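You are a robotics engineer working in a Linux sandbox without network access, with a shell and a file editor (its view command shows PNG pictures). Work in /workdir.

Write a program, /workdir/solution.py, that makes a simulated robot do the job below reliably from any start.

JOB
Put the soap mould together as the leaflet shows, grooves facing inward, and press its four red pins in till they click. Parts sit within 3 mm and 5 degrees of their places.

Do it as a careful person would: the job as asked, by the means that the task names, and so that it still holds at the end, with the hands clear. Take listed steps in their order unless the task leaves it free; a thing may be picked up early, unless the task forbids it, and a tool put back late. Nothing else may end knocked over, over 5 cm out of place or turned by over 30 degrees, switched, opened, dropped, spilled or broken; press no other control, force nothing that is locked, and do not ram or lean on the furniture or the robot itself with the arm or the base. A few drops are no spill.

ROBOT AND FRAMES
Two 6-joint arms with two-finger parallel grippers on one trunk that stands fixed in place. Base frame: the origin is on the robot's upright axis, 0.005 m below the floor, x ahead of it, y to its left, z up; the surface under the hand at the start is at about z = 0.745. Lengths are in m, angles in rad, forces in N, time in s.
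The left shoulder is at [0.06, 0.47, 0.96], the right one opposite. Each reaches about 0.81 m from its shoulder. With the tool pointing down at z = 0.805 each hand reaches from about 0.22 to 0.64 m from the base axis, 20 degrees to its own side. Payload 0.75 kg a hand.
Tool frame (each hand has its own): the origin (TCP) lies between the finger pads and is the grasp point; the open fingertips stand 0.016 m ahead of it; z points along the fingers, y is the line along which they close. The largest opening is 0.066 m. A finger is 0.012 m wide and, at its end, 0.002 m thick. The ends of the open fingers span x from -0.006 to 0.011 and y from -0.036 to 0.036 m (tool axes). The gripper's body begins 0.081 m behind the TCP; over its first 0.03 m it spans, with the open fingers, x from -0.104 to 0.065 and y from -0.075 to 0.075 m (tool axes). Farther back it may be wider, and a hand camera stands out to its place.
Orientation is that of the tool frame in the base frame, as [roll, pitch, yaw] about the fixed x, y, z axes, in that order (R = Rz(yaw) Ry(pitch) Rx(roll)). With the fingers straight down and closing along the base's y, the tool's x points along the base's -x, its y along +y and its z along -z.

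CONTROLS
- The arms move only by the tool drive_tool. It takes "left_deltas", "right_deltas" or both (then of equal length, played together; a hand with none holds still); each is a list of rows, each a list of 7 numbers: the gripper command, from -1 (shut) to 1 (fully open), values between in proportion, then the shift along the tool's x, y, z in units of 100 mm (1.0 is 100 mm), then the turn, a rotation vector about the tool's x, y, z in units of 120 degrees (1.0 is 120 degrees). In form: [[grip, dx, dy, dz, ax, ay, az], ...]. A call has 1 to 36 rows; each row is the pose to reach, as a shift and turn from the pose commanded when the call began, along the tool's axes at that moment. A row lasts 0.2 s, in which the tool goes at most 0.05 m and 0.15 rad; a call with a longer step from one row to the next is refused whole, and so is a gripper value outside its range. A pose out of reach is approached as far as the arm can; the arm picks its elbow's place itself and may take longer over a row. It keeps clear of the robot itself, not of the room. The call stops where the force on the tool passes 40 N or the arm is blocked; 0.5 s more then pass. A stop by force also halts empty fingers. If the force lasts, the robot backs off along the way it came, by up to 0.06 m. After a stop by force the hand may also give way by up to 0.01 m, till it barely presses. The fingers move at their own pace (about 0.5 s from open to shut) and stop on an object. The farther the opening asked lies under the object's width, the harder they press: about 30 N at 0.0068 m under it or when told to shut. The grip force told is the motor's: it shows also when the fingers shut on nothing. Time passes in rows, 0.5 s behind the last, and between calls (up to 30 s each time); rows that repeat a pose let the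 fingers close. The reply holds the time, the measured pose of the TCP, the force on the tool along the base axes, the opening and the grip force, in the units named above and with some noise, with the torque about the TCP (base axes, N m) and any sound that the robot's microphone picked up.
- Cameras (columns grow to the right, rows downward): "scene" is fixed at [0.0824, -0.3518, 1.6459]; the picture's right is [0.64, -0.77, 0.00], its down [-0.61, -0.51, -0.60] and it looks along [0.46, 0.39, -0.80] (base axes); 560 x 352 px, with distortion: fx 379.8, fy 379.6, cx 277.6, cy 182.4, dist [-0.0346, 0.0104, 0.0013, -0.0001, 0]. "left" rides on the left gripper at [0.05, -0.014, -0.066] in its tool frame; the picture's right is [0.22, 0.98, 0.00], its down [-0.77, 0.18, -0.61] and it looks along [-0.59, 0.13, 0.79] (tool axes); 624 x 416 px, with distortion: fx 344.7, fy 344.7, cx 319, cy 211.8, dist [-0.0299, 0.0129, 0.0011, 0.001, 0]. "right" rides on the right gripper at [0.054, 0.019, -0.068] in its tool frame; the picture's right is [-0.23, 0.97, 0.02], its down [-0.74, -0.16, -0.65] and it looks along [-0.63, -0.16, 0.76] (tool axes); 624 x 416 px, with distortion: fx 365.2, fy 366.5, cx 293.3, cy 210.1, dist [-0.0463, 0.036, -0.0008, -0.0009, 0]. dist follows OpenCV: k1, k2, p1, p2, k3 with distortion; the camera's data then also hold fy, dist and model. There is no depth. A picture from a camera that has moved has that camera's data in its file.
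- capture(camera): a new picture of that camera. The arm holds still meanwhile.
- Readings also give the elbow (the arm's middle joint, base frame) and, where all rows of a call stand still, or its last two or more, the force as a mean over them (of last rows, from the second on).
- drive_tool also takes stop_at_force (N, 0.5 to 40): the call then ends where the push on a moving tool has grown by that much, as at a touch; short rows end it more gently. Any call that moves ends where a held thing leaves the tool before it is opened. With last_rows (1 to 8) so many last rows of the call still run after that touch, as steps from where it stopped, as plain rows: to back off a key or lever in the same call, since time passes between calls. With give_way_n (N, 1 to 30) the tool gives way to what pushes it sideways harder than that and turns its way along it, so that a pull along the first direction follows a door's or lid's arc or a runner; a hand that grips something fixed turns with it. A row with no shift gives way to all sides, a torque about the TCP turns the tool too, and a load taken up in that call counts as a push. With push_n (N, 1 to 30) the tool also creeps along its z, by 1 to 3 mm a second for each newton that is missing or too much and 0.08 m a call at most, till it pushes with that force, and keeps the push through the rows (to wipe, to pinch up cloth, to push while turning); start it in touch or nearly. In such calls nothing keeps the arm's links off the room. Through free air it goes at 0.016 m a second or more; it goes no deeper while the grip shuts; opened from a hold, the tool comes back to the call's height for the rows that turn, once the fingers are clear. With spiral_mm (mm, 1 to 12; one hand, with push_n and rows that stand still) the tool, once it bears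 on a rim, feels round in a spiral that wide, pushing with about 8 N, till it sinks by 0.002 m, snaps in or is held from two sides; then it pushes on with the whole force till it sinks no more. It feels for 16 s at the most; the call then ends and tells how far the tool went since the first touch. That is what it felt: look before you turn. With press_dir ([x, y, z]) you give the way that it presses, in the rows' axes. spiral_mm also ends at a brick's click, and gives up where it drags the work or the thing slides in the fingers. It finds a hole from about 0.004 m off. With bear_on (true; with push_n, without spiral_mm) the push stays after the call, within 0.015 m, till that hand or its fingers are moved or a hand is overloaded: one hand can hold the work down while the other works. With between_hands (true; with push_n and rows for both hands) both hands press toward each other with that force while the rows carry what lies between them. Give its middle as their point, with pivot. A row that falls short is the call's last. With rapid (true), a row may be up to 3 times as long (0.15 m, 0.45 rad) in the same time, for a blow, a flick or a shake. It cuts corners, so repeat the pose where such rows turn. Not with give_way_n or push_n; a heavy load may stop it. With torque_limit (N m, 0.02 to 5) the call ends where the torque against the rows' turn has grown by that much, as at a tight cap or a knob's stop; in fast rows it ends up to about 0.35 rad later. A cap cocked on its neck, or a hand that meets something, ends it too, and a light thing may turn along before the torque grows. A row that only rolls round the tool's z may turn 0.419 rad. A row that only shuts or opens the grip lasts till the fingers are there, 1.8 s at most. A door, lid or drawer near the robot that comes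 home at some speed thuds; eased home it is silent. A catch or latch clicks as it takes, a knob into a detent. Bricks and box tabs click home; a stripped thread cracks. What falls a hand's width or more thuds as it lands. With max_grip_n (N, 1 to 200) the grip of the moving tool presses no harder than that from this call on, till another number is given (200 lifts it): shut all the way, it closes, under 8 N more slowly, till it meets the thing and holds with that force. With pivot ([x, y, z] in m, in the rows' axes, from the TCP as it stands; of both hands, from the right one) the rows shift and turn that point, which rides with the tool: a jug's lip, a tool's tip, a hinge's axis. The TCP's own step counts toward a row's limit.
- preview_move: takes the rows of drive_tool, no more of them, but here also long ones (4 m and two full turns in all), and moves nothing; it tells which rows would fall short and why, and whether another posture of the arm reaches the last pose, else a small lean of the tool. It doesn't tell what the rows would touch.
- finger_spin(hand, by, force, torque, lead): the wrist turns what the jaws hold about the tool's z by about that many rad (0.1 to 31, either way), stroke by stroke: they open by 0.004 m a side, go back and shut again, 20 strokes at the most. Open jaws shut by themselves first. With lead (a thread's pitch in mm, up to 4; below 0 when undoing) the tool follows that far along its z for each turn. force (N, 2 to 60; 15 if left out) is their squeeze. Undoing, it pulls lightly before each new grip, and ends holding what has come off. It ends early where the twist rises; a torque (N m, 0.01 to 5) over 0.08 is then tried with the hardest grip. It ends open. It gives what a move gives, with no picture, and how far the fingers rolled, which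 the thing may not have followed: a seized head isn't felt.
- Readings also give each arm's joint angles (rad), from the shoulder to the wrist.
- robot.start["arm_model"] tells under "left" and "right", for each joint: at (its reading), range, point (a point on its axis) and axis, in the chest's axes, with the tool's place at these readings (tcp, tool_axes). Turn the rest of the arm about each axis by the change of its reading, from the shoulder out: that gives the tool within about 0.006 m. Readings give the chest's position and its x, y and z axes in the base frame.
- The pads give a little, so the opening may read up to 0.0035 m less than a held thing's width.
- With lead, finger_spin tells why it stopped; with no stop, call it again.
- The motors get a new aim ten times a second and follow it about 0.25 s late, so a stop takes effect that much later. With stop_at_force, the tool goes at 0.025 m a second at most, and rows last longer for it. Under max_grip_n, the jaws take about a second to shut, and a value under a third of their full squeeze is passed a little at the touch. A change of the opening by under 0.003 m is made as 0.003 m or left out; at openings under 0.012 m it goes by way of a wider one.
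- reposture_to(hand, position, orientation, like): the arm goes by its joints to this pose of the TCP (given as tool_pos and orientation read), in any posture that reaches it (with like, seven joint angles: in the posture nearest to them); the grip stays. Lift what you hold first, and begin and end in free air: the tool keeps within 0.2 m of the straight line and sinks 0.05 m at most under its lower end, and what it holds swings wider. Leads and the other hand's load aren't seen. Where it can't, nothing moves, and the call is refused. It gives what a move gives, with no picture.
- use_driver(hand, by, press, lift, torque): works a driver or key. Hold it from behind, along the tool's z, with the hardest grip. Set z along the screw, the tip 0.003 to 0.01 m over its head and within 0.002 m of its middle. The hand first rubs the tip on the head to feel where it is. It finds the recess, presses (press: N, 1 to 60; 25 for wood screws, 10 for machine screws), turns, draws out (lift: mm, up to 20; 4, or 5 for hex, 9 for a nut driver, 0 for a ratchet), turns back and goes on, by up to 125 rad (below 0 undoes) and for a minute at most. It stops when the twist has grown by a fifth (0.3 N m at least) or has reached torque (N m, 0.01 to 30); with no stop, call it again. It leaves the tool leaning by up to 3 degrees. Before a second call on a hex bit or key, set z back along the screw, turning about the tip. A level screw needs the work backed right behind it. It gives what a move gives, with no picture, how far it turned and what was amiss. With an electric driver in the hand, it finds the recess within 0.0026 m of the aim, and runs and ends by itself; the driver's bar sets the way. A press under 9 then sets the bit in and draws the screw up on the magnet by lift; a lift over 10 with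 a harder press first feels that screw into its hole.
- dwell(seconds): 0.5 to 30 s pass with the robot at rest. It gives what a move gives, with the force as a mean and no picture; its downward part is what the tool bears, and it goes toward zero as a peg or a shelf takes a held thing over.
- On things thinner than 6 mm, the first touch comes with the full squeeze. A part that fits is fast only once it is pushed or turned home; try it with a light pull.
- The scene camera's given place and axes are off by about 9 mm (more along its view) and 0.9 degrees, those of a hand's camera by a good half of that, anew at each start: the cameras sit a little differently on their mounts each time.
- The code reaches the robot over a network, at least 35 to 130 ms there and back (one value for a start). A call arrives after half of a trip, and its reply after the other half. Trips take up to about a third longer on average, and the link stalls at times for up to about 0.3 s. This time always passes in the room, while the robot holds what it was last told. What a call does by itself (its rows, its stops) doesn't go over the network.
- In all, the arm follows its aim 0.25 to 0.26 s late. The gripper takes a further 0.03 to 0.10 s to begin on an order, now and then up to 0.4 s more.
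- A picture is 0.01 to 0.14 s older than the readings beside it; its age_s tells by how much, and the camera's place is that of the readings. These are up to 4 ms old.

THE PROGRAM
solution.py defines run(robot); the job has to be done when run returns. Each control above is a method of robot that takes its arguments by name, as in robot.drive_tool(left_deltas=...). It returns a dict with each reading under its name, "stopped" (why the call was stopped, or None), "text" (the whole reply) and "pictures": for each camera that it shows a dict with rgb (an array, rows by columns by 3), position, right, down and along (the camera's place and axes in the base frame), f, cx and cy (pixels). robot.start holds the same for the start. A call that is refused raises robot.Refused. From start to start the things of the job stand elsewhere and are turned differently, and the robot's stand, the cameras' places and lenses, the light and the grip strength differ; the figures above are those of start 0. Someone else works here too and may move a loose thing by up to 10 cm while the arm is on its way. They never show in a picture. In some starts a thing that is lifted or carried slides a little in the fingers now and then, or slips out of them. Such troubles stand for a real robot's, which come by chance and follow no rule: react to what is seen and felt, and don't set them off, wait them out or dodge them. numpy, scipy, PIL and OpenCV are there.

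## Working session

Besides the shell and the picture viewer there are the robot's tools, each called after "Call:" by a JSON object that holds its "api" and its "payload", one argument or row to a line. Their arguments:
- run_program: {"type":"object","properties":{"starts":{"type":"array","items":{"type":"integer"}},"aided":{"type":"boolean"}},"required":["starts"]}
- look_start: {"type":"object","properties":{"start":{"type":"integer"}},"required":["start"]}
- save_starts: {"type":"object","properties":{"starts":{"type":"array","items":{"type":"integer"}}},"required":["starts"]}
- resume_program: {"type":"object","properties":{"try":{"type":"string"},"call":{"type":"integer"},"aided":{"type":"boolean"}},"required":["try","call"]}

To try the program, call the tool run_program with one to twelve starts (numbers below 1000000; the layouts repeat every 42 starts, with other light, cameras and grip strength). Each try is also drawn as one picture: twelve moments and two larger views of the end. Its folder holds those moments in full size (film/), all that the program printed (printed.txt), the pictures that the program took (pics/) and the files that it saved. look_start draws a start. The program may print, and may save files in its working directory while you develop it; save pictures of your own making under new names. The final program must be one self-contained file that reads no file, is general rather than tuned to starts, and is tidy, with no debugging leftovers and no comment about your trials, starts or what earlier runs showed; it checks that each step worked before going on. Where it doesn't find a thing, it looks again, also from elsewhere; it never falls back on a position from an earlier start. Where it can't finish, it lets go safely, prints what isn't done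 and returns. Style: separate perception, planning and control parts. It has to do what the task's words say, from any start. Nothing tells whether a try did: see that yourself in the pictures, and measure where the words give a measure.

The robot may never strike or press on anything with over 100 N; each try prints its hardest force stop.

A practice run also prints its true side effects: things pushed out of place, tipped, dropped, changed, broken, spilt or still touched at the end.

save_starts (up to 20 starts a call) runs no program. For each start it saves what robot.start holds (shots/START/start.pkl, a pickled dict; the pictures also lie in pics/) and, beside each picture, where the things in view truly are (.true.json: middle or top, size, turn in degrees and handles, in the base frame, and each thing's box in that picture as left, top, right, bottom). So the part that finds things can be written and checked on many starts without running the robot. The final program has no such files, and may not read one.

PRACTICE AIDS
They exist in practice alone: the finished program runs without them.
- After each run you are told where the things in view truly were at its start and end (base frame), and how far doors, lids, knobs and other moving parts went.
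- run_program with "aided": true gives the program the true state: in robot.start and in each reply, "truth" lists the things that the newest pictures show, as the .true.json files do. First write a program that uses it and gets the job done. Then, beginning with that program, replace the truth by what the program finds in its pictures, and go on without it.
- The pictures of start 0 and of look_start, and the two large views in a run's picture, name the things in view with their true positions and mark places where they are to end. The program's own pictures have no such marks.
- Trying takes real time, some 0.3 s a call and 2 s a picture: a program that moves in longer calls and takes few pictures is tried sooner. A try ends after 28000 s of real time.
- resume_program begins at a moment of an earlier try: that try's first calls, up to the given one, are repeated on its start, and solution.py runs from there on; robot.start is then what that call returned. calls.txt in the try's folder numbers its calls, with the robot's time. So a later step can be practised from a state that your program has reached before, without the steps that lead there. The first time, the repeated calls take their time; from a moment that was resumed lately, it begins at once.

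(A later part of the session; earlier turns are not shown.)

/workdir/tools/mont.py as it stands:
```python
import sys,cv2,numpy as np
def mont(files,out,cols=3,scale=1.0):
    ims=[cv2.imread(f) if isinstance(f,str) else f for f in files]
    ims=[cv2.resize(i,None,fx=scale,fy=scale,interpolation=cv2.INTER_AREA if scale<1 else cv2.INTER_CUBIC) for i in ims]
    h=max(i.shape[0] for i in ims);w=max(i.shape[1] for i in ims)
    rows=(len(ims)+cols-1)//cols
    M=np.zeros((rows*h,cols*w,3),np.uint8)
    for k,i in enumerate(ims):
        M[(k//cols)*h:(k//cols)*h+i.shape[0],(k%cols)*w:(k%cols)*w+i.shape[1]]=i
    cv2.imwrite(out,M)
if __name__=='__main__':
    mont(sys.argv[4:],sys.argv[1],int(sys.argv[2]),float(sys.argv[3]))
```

```bash
cd /workdir && cat src/e_*.py
```

```text
# ==================================================================================================
# Perception: finding things on the table, and calibrating the arms
# ==================================================================================================

WORKSPACE = np.array([[0.16, -0.72], [0.86, 0.72]])  # the part of the table that the arms can reach


class TopView:
    """A level plane laid out as a grid, with x along its rows."""

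    def __init__(self, height, step, area=WORKSPACE):
        self.height, self.step, self.corner = height, step, area[0]
        xs, ys = (np.arange(low, high, step) for low, high in area.T)
        self.points = grid(xs, ys, [height]).reshape(len(xs), len(ys), 3).swapaxes(0, 1)

    def layers(self, views, image_of):
        """Each view's image laid on the plane, and where it shows the plane at all."""
        for view in views:
            pixels = view.project(self.points)[0].astype(np.float32)
            yield cv2.remap(image_of(view), pixels, None, cv2.INTER_LINEAR), view.shows(pixels)

    def blend(self, views, image_of, doubt=1e-3):
        total, count = 0, doubt
        for layer, shows in self.layers(views, image_of):
            shows = shows.reshape(shows.shape + (1,) * (layer.ndim - 2))
            total, count = total + layer * shows, count + shows
        return (total / count).astype(np.float32)

    def likeness(self, views, material):
        return self.blend(views, lambda view: view.likeness(material), doubt=0.3)

    def on_table(self, bench):
        inside = np.zeros(self.points.shape[:2], np.uint8)
        cv2.fillConvexPoly(inside, np.int32((bench.outline - self.corner) / self.step), 1)
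        return cv2.dilate(inside, np.ones((int(0.03 / self.step),) * 2)) > 0

    def vacant(self, bench):
        """Where the plane lies outside the things that are known."""
        known = [part for part in bench.resting if part.kind != "holder"]
        return np.all([part.distance(self.points) > 0.002 for part in known], 0)

    def scan(self, layer, template, yaws, count=1, spacing=0.01):
        """The best (score, pose) pairs for a template, which scores means of the layer over boxes."""
        rows, columns = layer.shape[:2]
        finds = []
        for yaw in yaws:
            spin = turn("z", -yaw)[:2, :2]
            corners = grid((0, columns), (0, rows)) @ spin.T
            start, size = corners.min(0), np.ptp(corners, axis=0).astype(int)
            turned = cv2.warpAffine(layer, np.c_[spin, -start], tuple(size))

            def mean(size_x, size_y, x=0.0, y=0.0):
                box = tuple(int(side / self.step / 2) * 2 + 1 for side in (size_x, size_y))
                return np.roll(cv2.blur(turned, box), (-round(y / self.step), -round(x / self.step)), (0, 1))

            score = template(mean)
            for _ in range(min(count, 6)):
                _, best, _, (u, v) = cv2.minMaxLoc(score)
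                x, y = ((u, v) + start) @ spin * self.step + self.corner
                finds.append((best, shift(x, y, self.height) @ turn("z", yaw)))
                along, across = int(0.1 / self.step), int(spacing / self.step)
                score[max(v - across, 0):v + across + 1, max(u - along, 0):u + along] = -np.inf
        kept = []
        for score, pose in sorted(finds, key=lambda find: -find[0]):
            apart = (inverse(other) @ pose for _, other in kept)
            if len(kept) < count and not any(abs(d[0, 3]) < 0.1 and abs(d[1, 3]) < spacing
                                             and abs(d[1, 0]) < 0.25 for d in apart):
                kept.append((score, pose))
        return kept


def find_base(views, table):
    """The base's rough pose: a white rectangle in a wooden border."""
    (board_x, board_y, height), (liner_x, liner_y, _) = np.array([BOARD, LINER]) * MM

    def template(mean):
        inside, scores = mean(0.85 * liner_x, 0.85 * liner_y), []
        for sign in (-1, 1):
            for border in (mean(0.025, liner_y, x=sign * (board_x + liner_x) / 4),
                           mean(liner_x, 0.025, y=sign * (board_y + liner_y) / 4)):
                step = border - inside
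                scores.append(np.minimum(step[..., 1] + step[..., 2], 3 * step[..., 1]))
                scores.append(0.5 - step[..., 0])
        return np.min(scores, 0) + 0.5 * np.mean(scores[::2], 0) - 2 * length(inside[..., 1:])

    top = TopView(table + height, 0.004, WORKSPACE * [1, 0.6])
    layer = top.blend(views, lambda view: tone(view.rgb))
    score, pose = top.scan(layer, template, np.arange(-180, 0, 3) * DEG)[0]
    note("base", score, pose[:3, 3] / MM)  #DBG
    return Part("base", shift(z=-height) @ pose, 1.0) if score > 0.5 else None


def sight_base(view, base, reach):
    """Places a camera by the base alone; gives the weights of its twist, or None if it fails."""
    steps = span(reach, 0.008)
    spins = grid(steps, steps, span(0.6 * reach, 0.025))
    twists = np.array([np.r_[0, 0, depth, spin] for depth in span(0.1 * reach, 0.016) for spin in spins])
    twists = (twists.reshape(-1, 3) @ view.pose[:3, :3].T).reshape(-1, 6)
    radius = int(1.3 * reach * view.focal[0])
    view.pose = nudge(view.pose, -best_twist([view], [base], [base], twists, view.pose[:3, 3], radius, 4))
    result = fit([view], [base], fixed=[base], passes=WIDE, slack=(0.01, 0.04))
    view.quality = result.quality()  #DBG
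    if result.quality() < 0.45:
        return None
    covariance = np.linalg.inv(0.1 * result.information + np.eye(6)) + spread(0.25 * MM, 0.001)
    return np.linalg.cholesky(np.linalg.inv(covariance)).T


def adjust_arms(arms, base, sightings):
    """Fits the arms' errors and the base's pose and scale to the sightings; gives their misfits."""
    views, weights = zip(*sightings)
    seen = inverse(base.pose) @ np.array([view.pose for view in views])
    seen[:, :3, 3] /= base.scale
    joints, home, trust = np.array([view.joints for view in views]), base.pose, np.ones((len(views), 1))
    spreads = np.r_[np.tile(ERROR_SPREAD, len(arms)), 0.1, 0.1, 0.1, 0.3, 0.04]

    def misfits(values):
        *errors, x, y, z, yaw, growth = values * spreads
        base.pose, base.scale = nudge(home, (x, y, z, 0, 0, yaw)), 1 + growth
        reckoned = np.empty_like(seen)
        for arm, own in zip(arms, np.reshape(errors, (len(arms), -1))):
            arm.set_errors(own)
            taken = [view.arm is arm for view in views]
            reckoned[taken] = arm.camera(joints[taken])
        measured = base.pose @ frame(seen[:, :3, :3], seen[:, :3, 3] * base.scale)
        return np.einsum("nij,nj->ni", weights, offset(reckoned, measured))

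    values = np.concatenate([arm.errors for arm in arms] + [[0, 0, 0, 0, base.scale - 1]]) / spreads
    for tolerance in (100, 30, 10, 5, 4, 4):
        values = least_squares(lambda v: np.r_[(trust * misfits(v)).ravel(), v], values, max_nfev=4).x
        misfit = length(misfits(values))
        trust = (1 + (misfit[:, None] / tolerance) ** 2) ** -0.5
    return misfit


def calibrate(arms, base, views):
    """Calibrates the arms on pictures of the bare base; gives the views that bear it out."""
    agreeing = []
    for reach in (0.15, 0.05, 0.01):
        for view in views:
            view.reckon()
        sightings = [(view, sight_base(view, base, reach)) for view in views]
        sightings = [(view, weights) for view, weights in sightings if weights is not None]
        if sightings:
            misfit = adjust_arms(arms, base, sightings)
            agreeing = [view for (view, _), miss in zip(sightings, misfit) if miss < 6]
            note("cal", len(views), len(sightings), len(agreeing), np.median(misfit), base.scale)  #DBG
    for view in views:
        view.reckon()
    return agreeing


def find_outline(views, bench):
    """The outline of the mat that covers the table, as far as it has been seen."""
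    top = TopView(bench.table, 0.005, WORKSPACE + [[-0.1, 0], [0.1, 0]])
    mat = cv2.morphologyEx(np.uint8(top.likeness(views, "mat") > 0.5), cv2.MORPH_OPEN, np.ones((5, 5)))
    patches = cv2.connectedComponents(cv2.dilate(mat, np.ones((7, 7))))[1] * mat
    large = np.bincount(patches.ravel())[patches] > 1500
    points = np.r_[top.points[(mat > 0) & large][:, :2], bench.outline, [bench.base.middle[:2]]]
    return cv2.convexHull(points.astype(np.float32))[:, 0]


def find_fence(outline):
    """The table's right end, along which the room's wall runs, as an outward normal and a distance."""
    normals = turn("z", np.arange(-115, -64) * DEG)[:, :3, 0]
    resting_arm = grid((-0.05, 0.3), [-0.57])
    distances = (np.r_[outline, resting_arm] @ normals[:, :2].T).max(0)
    nearest = np.argmin(distances - normals @ [0.5, -0.3, 0])
    return normals[nearest], distances[nearest]


def find_leaflet(views, bench):
    """The leaflet, by its foot: a long line behind the base with white beyond it and none before."""
    def template(mean):
        return np.minimum(*[mean(0.18, 0.02, x, 0.012) - mean(0.18, 0.02, x, -0.012) for x in (-0.1, 0.1)])

    top = TopView(bench.table, 0.005, WORKSPACE + [[0.3, 0], [0.1, 0]])
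    layer = top.likeness(views, "white") * (bench.base.distance(top.points) > 0.005)
    score, pose = top.scan(layer, template, np.arange(-130, -49, 2.5) * DEG)[0]
    note("leaflet", score)  #DBG
    foot = pose if score > 0.15 else bench.base.pose @ shift(y=0.14)
    return Part("leaflet", foot @ turn("x", -LEAFLET_LEAN) @ shift(y=LEAFLET[1] / 2 * MM), 1.0)


def closest_views(views, part, count):
    """The views that show most of a part."""
    points = apply(part.pose, part.balls()[:, :3])
    worth = [(view.shows(pixels) * (depth > 0.03) / length(points - view.pose[:3, 3])).mean()
             for view in views for pixels, depth in [view.project(points)]]
    return [views[k] for k in np.argsort(worth)[::-1][:count] if worth[k] > 0]


def try_pose(views, parts, scene, covariance, twists=None):
    """Fits a guess at the pose of some parts, leaving the views as they are; gives its quality."""
    poses, pose = [view.pose for view in views], parts[0].pose
    if twists is not None:
        move_together(parts, nudge(pose, best_twist(views, parts, scene, twists, pose[:3, 3], 24)))
    quality = fit(views, scene, [(parts, covariance)]).quality()
    for view, pose in zip(views, poses):
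        view.pose = pose
    return quality


def sliding_twists(pose, along, across, yaw):
    """Level twists of a pose: all combinations of some steps along it, across it and round it."""
    steps = grid(along, across, [0], [0], [0], yaw)
    steps[:, :2] = steps[:, :2] @ turn("z", yaw_of(pose))[:2, :2].T
    return steps


def lacking(bench, kind):
    return len(SEATS.get(kind, [None])) - sum(part.kind == kind for part in bench.parts)


def adopt(bench, guesses, least):
    """Takes on the best of some (quality, part) guesses, as far as they are lacking and have room."""
    note("guesses", guesses[0][1].kind if guesses else "", np.sort([q for q, _ in guesses])[::-1][:12] * 100)  #DBG
    for quality, part in sorted(guesses, key=lambda guess: -guess[0]):
        solids = [other for other in bench.resting if other.kind not in ("holder", "leaflet")]
        overlap, part.quality = -0.4 * min(part.size.min(), 0.012), quality
        if quality > least and lacking(bench, part.kind) and min(map(part.gap_to, solids)) > overlap:
            bench.parts.append(part)


def guess_bars(views, bench, kind, floor=0.0, rolls=(0,)):
    """Guesses at walls, dividers or the block, resting on a floor and rolled about their length."""
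    count = lacking(bench, kind)
    if not count:
        return []
    scale, shape = bench.base.scale, SHAPES[kind]
    centring = shift(z=-shape.high[2] * scale / 2)
    size_x, size_y, size_z = np.abs(apply(turn("x", rolls[0]), shape.high - shape.low)) * scale

    def template(mean):
        flanks = [mean(size_x, 0.004, y=sign * (size_y / 2 + 0.004)) for sign in (-1, 1)]
        ends = [mean(0.016, size_y, x=sign * (size_x / 2 + 0.012)) for sign in (-1, 1)]
        return mean(size_x, 0.8 * size_y) - 0.4 * sum(flanks) - 0.1 * sum(ends)

    top = TopView(bench.table + floor + size_z, 0.002)
    layer = top.likeness(views, list(COLOURS)[shape.materials[0]]) * top.vacant(bench)
    layer *= bench.base.distance(top.points - [0, 0, size_z - 0.004]) > 0.003
    layer[~top.on_table(bench)] = 0.5  # so that the table's border doesn't pass for a bar
    guesses = []
    for score, pose in top.scan(layer, template, np.arange(0, 180, 1.5) * DEG, count + 6):
        near = closest_views(views, Part(kind, pose @ centring @ centring, scale), 5)
        twists = sliding_twists(pose, span(0.016, 0.002), span(0.003, 0.001), span(1.2 * DEG, 0.4 * DEG))
        for slide in (0, -0.03, 0.03) if score > 0.15 and near else ():
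            parts = [Part(kind, pose @ shift(slide, 0, -size_z / 2) @ turn("z", flip) @ turn("x", roll) @ centring, scale)
                     for roll in rolls for flip in ((0, np.pi) if "wall" in kind else (0,))]
            qualities = [try_pose(near, [part], bench.parts, part_spread(part), twists) for part in parts]
            guesses += zip(qualities, parts)
            if max(qualities) > 0.6:
                break
    return guesses


def part_spread(part):
    """How unsure the pose of a part is that has just been found, or was left alone for a while."""
    if part.kind == "pin":
        lying = abs(part.pose[2, 2] - PIN_SLOPE) < 0.02
        return flat_spread(0.004, 0.15, 0.3 * MM if lying else 1 * MM, 0.004 if lying else 0.05)
    return flat_spread(0.003, 0.02, 0.3 * MM, 0.01 if "divider" in part.kind else 0.002)


def find_heads(views, bench, heights, count):
    """The reddest small spots at some heights over the table."""
    tops, heads = [TopView(bench.table + height, 0.004) for height in heights], []
    layers = [top.likeness(views, "red") for top in tops]
    redness = np.array([(cv2.GaussianBlur(layer, (0, 0), 1.3) - cv2.GaussianBlur(layer, (0, 0), 5))
                        * top.vacant(bench) * top.on_table(bench) for top, layer in zip(tops, layers)])
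    points = np.array([top.points for top in tops])
    while len(heads) < count and redness.max() > 0.2:
        heads.append(points.reshape(-1, 3)[redness.argmax()])
        apart = points - heads[-1]
        redness[length(apart[..., :2]) < 0.016 + 0.3 * np.abs(apart[..., 2])] = 0
    return heads


def guess_shafts(views, bench, head, slopes):
    """(quality, pin) pairs for a head, with the shaft in the directions that fit best."""
    scale = bench.base.scale
    to_point = shift(z=(HEAD_LENGTH / 2 - PIN_LENGTH) * MM * scale)
    pins = [Part("pin", shift(*head) @ turn("z", yaw) @ turn("y", np.pi / 2 - slope) @ to_point, scale)
            for yaw, slope in grid(np.arange(0, 360, 8) * DEG, slopes)]
    near = closest_views(views, pins[0], 4)
    pins.sort(key=lambda pin: -edge_mark(near, pin))
    doubt = spread(0.003, 0.1) if len(slopes) > 1 else part_spread(pins[0])
    return [(try_pose(near, [pin], bench.parts, doubt) - 0.05 * (len(slopes) > 1), pin) for pin in pins[:3]]


def guess_pins(views, bench):
    """Guesses at pins that lie flat on the table, or lean on something, or lie on it."""
    count, guesses = lacking(bench, "pin"), []
    for head in find_heads(views, bench, [HEAD_RADIUS * MM * bench.base.scale], 2 * count):
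        guesses += guess_shafts(views, bench, head, [PIN_SLOPE])
    for head in find_heads(views, bench, np.arange(10, 80, 10) * MM, 2 * count):
        steepest = np.arcsin(min((head[2] - bench.table) / (PIN_LENGTH - HEAD_LENGTH / 2) / MM, 1))
        if steepest > 0.25:
            guesses += guess_shafts(views, bench, head, np.linspace(0, steepest, int(steepest / 0.3) + 2))
    return guesses


def edge_mark(views, part, scene=()):
    """A quick rating of how well a part's outline lies near edges in the pictures."""
    traces = trace_all(views, [part], scene, 4)
    return sum(trace.match(2.5)[1].sum() for trace in traces) / (sum(t.weight.sum() for t in traces) + 30)


def place_holder(views, bench):
    """The holder, which stands crosswise under the middles of the upright dividers, if there are any."""
    dividers = [part for part in bench.loose if "divider" in part.kind and part.pose[2, 2] > 0.9]
    if not dividers:
        return []
    x, y, _ = np.mean([part.middle for part in dividers], 0)
    pose = shift(x, y, bench.table) @ turn("z", yaw_of(dividers[0].pose) + np.pi / 2)
    holders = [Part("holder", pose @ shift(slide), bench.base.scale)
               for slide in span(0.014 * (6 - len(dividers)), 0.014)]
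    return [max(holders, key=lambda holder: edge_mark(closest_views(views, holder, 4), holder, dividers))]


def find_stock(views, bench):
    """Finds all the loose things anew: first those that stand as they should, then any that lie."""
    bench.parts = [part for part in bench.parts if part not in bench.loose]
    review_mould(views, bench)
    walls, dividers = ("long wall", "short wall"), ("long divider", "short divider")

    def seek(kinds, floor=0.0, rolls=(0,)):
        adopt(bench, [guess for kind in kinds for guess in guess_bars(views, bench, kind, floor, rolls)], 0.35)

    seek(walls)
    seek(dividers, floor=HOLDER_FLOOR * MM)
    bench.parts += place_holder(views, bench)
    seek(["block"], rolls=(0, np.pi / 2))
    seek(walls + dividers, rolls=(np.pi / 2, -np.pi / 2))
    seek(walls, rolls=(np.pi,))
    adopt(bench, guess_pins(views, bench), 0.3)
```

```bash
cd /workdir && cat src/k_*.py; cat dev/act_drop.py; cat dev/load.py
```

```text
# ==================================================================================================
# The job
# ==================================================================================================

NOMINAL_TABLE = 0.745
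MOST_STEPS, MOST_SETBACKS = 150, 8  # in all, and in a row
MOST_SETBACKS = 4  #DBG
SURVEYS = (((0.28, 0.02), (0.34, 0.24), (0.56, 0.22), (0.47, 0.35), (0.6, 0.44), (0.38, 0.46)),
           ((0.36, 0.08), (0.22, 0.16), (0.26, 0.38), (0.5, 0.56), (0.7, 0.5), (0.68, 0.3), (0.45, 0.2)))


class Job:
    def __init__(self, robot):
        self.driver = Driver(robot)
        self.bench = Bench(self.driver.arms, NOMINAL_TABLE)
        self.skills = Skills(self.driver, self.bench)
        self.skills.job = self  #DBG
        self.router = None
        self.agenda = [self.get_bearings, self.take_stock, self.draw_base_near]  # to do before going on
        self.reviewed = False  # whether the mould has been looked over since it was last touched

    def locate_base(self):
        bench, views = self.bench, [self.driver.capture()]
        for arm in bench.arms:
            self.skills.go(arm, arm.rest)
        base = None if bench.setbacks else find_base(views + [self.driver.capture()], bench.table)
        for x, y in np.roll([(0.46, 0.06), (0.46, -0.06), (0.46, 0.2), (0.46, -0.2), (0.36, 0.01)],
                            -bench.setbacks, 0):
            if base is None:
                arm = bench.arms[int(y < 0)]
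                base = find_base([self.skills.look(arm, np.array([x, y, bench.table]), 0.42)], bench.table)
                self.skills.go(arm, arm.rest)
        if base is None:
            raise Setback("the mould's base is not to be seen")
        bench.base = base

    def get_bearings(self):
        """Finds the base, and calibrates both arms on it."""
        bench, views = self.bench, []
        for arm in bench.arms:
            arm.set_errors(0 * arm.errors)
        self.locate_base()
        for arm in bench.arms:
            for posture in plan_calibration(bench, arm, 11):
                self.skills.go(arm, posture)
                views.append(self.driver.capture(arm))
            self.skills.go(arm, arm.rest)
        views = calibrate(bench.arms, bench.base, views)
        if min(sum(view.arm is arm for view in views) for arm in bench.arms) < 8 - bench.setbacks:
            raise Setback("the pictures of the base disagree")
        bench.table, bench.homes["base"] = bench.base.pose[2, 3], Part("base", bench.base.pose, 1)
        bench.parts = [bench.base, find_leaflet(views + [self.driver.capture()], bench)]

    def look_at_mould(self, count=2):
        """Finds the mould anew in at least so many views, and gives them."""
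        bench, views = self.bench, []
        for distance, arm in itertools.product((0.3, 0.36, 0.44), bench.arms):
            if not arm.load:
                views.append(self.skills.look(arm, bench.base.middle, distance, views))
                if len(views) >= count and find_mould(views, bench):
                    return views
        raise Setback("the mould is not to be found")

    def take_stock(self, views=()):
        """Looks over the table for the loose things, and again from elsewhere if any are lacking."""
        bench, views = self.bench, list(views)
        for targets in SURVEYS:
            for arm, sign in zip(bench.arms, (1, -1)):
                for target in np.c_[np.multiply(targets, [1, sign]), [bench.table] * len(targets)]:
                    if not len(bench.outline) or bench.inset(target) > -0.03:
                        views.append(self.skills.look(arm, target, 0.35))
                self.skills.go(arm, arm.rest)
            keep("stock", views, bench)  #DBG
            bench.outline = find_outline(views, bench)
            bench.fence = find_fence(bench.outline)
            find_stock(views, bench)
            note("STOCK", len(bench.parts), [kind for kind in SEATS if lacking(bench, kind)])  #DBG
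            sure = all(part.quality > GOOD for part in bench.loose)
            if sure and not any(lacking(bench, kind) for kind in (*SEATS, "block")):
                break

    def draw_base_near(self):
        for _ in range(3):
            if plan := plan_draw(self.bench):
                self.skills.draw_base(*plan)
                self.look_at_mould()

    def review(self):
        views = self.look_at_mould(4)
        keep("review", views, self.bench)  #DBG
        review_mould(views, self.bench)
        self.reviewed = True

    def recover(self):
        """Gets the hands clear after a setback, and looks at things anew."""
        bench = self.bench
        self.get_clear()
        views = self.look_at_mould()
        if any(arm.load for arm in bench.arms):
            review_mould(views, bench)
        else:
            self.take_stock(views)

    def get_clear(self):
        bench = self.bench
        for arm in bench.arms:
            if arm.load and arm.opening < EMPTY_OPENING:
                bench.parts.remove(arm.load)
                arm.load = None
        for arm in bench.arms:
            if bench.clearance(*arm.balls(loaded=True)) < ELBOW_ROOM / 2:
                self.skills.rise(arm)

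    def advance(self):
        """Takes the next step toward filling one of the seats whose turn it is."""
        bench, skills, self.reviewed = self.bench, self.skills, False
        kinds, indices = zip(*bench.due_seats)
        for arm in bench.arms:
            if arm.load and arm.load.kind != kinds[0]:
                return skills.put_down(arm, plan_lay_aside(bench, arm))
        for part in bench.mould[1:]:
            if not part.checked and not any(arm.load for arm in bench.arms):
                return skills.press_home(part) if part.kind == "pin" else skills.coax_home(part)
        if kinds[0] == "pin" and not any(arm.load for arm in bench.arms) and (plan := plan_slide(bench)):
            return skills.slide(*plan)
        if not self.router or self.router.sample.kind != kinds[0]:
            self.router = Router(bench, kinds[0])
        step = self.router.next_step(indices)
        note("ROUTE", harness.rdesc(step))  #DBG
        if step.action == "pick":
            skills.pick(step.arm, step.part, step.target)
        elif step.action == "hand over":
            skills.hand_over(step.arm, step.target)
        elif step.action == "put down":
            skills.put_down(step.arm, step.target)
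        else:
            Fitting(skills, step.arm, step.target).perform()

    def work(self):
        bench, fewest = self.bench, len(self.bench.open_seats)
        for _ in range(MOST_STEPS):
            if 14 - len(bench.open_seats) >= harness.STOP: return  #DBG
            if bench.setbacks >= MOST_SETBACKS or self.reviewed and not bench.open_seats:
                break
            try:
                if self.agenda:
                    self.agenda[0]()
                    self.agenda.pop(0)
                elif bench.open_seats:
                    self.advance()
                else:
                    self.review()
                checkpoint(self, f"step{14 - len(bench.open_seats)}")  #DBG
            except Setback as setback:
                print(f"Setback: {setback}.")
                note("SETBACK", setback)  #DBG
                bench.setbacks += 1
                for arm in bench.arms:
                    arm.failures += 1
                if bench.parts and self.recover not in self.agenda:
                    self.agenda.insert(0, self.recover)
                checkpoint(self, "setback")  #DBG
            if len(bench.open_seats) < fewest:
                bench.setbacks, fewest = 0, len(bench.open_seats)
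        self.finish()

    def finish(self):
        """Lays down what is still held, takes the hands away and tells how the job stands."""
        bench = self.bench
        with suppress(Setback):
            self.get_clear()
        for arm in bench.arms:
            with suppress(Setback):
                if arm.load:
                    self.skills.put_down(arm, plan_lay_aside(bench, arm))
            with suppress(Setback):
                self.skills.go(arm, arm.rest)
        undone = [kind for kind, _ in bench.open_seats]
        undone += [part.kind for part in bench.parts if part.checked and not bench.sits(part)]
        for kind in SEATS:
            if kind in undone:
                print(f"Not done: {undone.count(kind)} of the {kind}s are not in place.")
        if not undone:
            print("The mould is put together and its pins are pressed home.")
        note("FINISH", undone)  #DBG


def run(robot):
    Job(robot).work()
def act(job):
    bench,skills,driver=job.bench,job.skills,job.driver
    job.get_bearings();job.take_stock()
    rng=np.random.default_rng(int(abs(bench.base.pose[0,3])*1e6))
    def drop(kind,where):
        try:
            step=Router(bench,kind).next_step([1]);arm=step.arm
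            skills.pick(arm,step.part,step.target)
            if where=='seat':
                f=[arm.solve(shift(z=0.06)@bench.seat_pose(kind,1)@v@inverse(arm.hold)) for v in (np.eye(4),turn('z',np.pi))]
                skills.go(arm,max(f,key=joint_margin))
            else:
                p=arm.load.pose;driver.glide(arm,p@turn('z',rng.normal()*.04)@shift(y=rng.normal()*.004)@turn('x',rng.normal()*(.25 if 'wall' in kind else .05))@inverse(arm.hold))
            part=arm.load;skills.release(arm,0.05);bench.parts.remove(part);skills.rise(arm)
        except Setback as e:note('SETBACK',e);job.get_clear()
    def survey():
        job.take_stock();checkpoint(job,'dropped')
    drop('short divider','here');drop('long wall','seat');drop('short wall','here');survey()
    drop('long divider','here');drop('short wall','seat');survey()
import sys,pickle,glob,time,os;sys.path[:0]=['/workdir/dev','/workdir/tools']
from mont import mont
for _f in sorted(glob.glob('/workdir/src/[a-z]_*.py')):exec(compile(open(_f).read(),_f,'exec'))
np.set_printoptions(linewidth=200,suppress=True,precision=2)
import harness
from harness import note,draw,checkpoint,keep,undump,dump,records
harness.G=globals()
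NAMES={'long mould wall':'long wall','short mould wall':'short wall','long divider':'long divider','short divider':'short divider','locking pin':'pin','pin block':'block','divider holder':'holder','mould base':'base','soap mould leaflet':'leaflet'}
SHAPES["guard"]=Shape().add_solid((1000,200,260),"white")
def truth_of(d,upto=1e9):
    T={}
    for c,n,kw,r in records(d):
        if c>upto:break
        for t in r.get('truth') or []:
            if not any(k[0]==t['name'] and length(np.subtract(k[1],t['centre']))<.004 for k in T):T[(t['name'],tuple(t['centre']))]=t
    return list(T.values())
def true_parts(d,base):
    T=truth_of(d);b=[t for t in T if t['name']=='mould base'][0]
    f=lambda t:shift(*t['centre'][:2],t['foot_top_z'][0])@turn('z',t['yaw']*DEG)
    M=base.pose@inverse(f(b));out=[]
    for t in T:
        p=Part(NAMES[t['name']],M@f(t),base.scale);p.t=t;p.c=apply(M,t['centre']);out.append(p)
    return out
def surveys():
    for f in sorted(glob.glob('/workdir/runs/0*_*/ck_*survey.pkl')):
        j=undump(f)
        if len(j.cal)>10:yield os.path.dirname(f),j
class Friction:pass
Part.checked=False
def plan_pic(j,views,area=None,step=0.001,parts=None):
    b=j.bench;area=WORKSPACE if area is None else area
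    top=TopView(b.table+0.015,step,area);im=np.uint8(top.blend(views,lambda v:v.rgb.astype(np.float32)))[:,:,::-1].copy()
    for p in parts or b.parts:
        for box in (p.shape.boxes if p.kind=='pin' else [(p.shape.low,p.shape.high)]):
            c=apply(p.pose,grid(*zip(*box))*p.scale)[:,:2]
            cv2.polylines(im,[cv2.convexHull(np.int32((c-area[0])/step))],True,(255,0,255))
    return np.ascontiguousarray(im.swapaxes(0,1)[::-1,::-1])
Bench.setbacks=0;Bench.dice=np.random.default_rng(0)
def quiet():globals()['note']=lambda *a:0
Bench.fence=np.array([0.2,-0.98,0]),0.62
Arm.failures=0
Bench.homes={}
Part.pushes=0
```

```bash
cd /workdir && export OPENBLAS_NUM_THREADS=1 && python tools/build.py && du -sh runs && cat tools/ov.sh tools/n.sh
```

```text
{}
2981 lines
25G	runs
#!/bin/bash
# ov.sh RUN : one line per start
for r in runs/$1_*; do echo -n "${r#runs/}: "; grep -E "ROUTE|THROUGH|SETBACK|snap|CRASH|END|thud|force" $r/notes.txt | sed -E 's/^ *([0-9]+) +[0-9.]+ +/\1 /; s/^[0-9]+ THROUGH .* attempt (.*)/\1/; s/^([0-9]+) ROUTE ([0-9]+)\.. (.)[a-z]* ?(.)[a-z]* pick (.).*/|\1 \3\4\2\5/; s/^[0-9]+ ROUTE .* hand over.*/>/; s/^[0-9]+ ROUTE .* put down.*/_/; s/^[0-9]+ ROUTE .* fit . (.).*/#\1:/; s/^([0-9]+) SETBACK (the |there is )?(.*)/[\1 \3]/; s/^.*heard: snap.*/*/; s/^([0-9]+) .*thud.*/(\1 thud)/; s/^([0-9]+) TEXT.*force.*/(\1 F)/; s/cannot be made out in the/unseen/; s/long divider/ld/; s/short divider/sd/; s/ arm cannot reach that far/ reach/; s/END cpu ([0-9]+).* real ([0-9]+).*/END \1 \2/' | tr '\n' ' '; echo; done
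#!/bin/bash
# n.sh run from to [pattern]
awk -v a=$2 -v b=$3 '$1>=a && $1<=b' runs/$1/notes.txt | grep -E "${4:- AT |CAUGHT|THROUGH|feel|SETBACK|press|TEXT}" | sed -E 's/^ *([0-9]+) +[0-9.]+ +/\1 /; s/([0-9]\.[0-9]{2})[0-9]/\1/g' | cut -c1-${W:-170}
```

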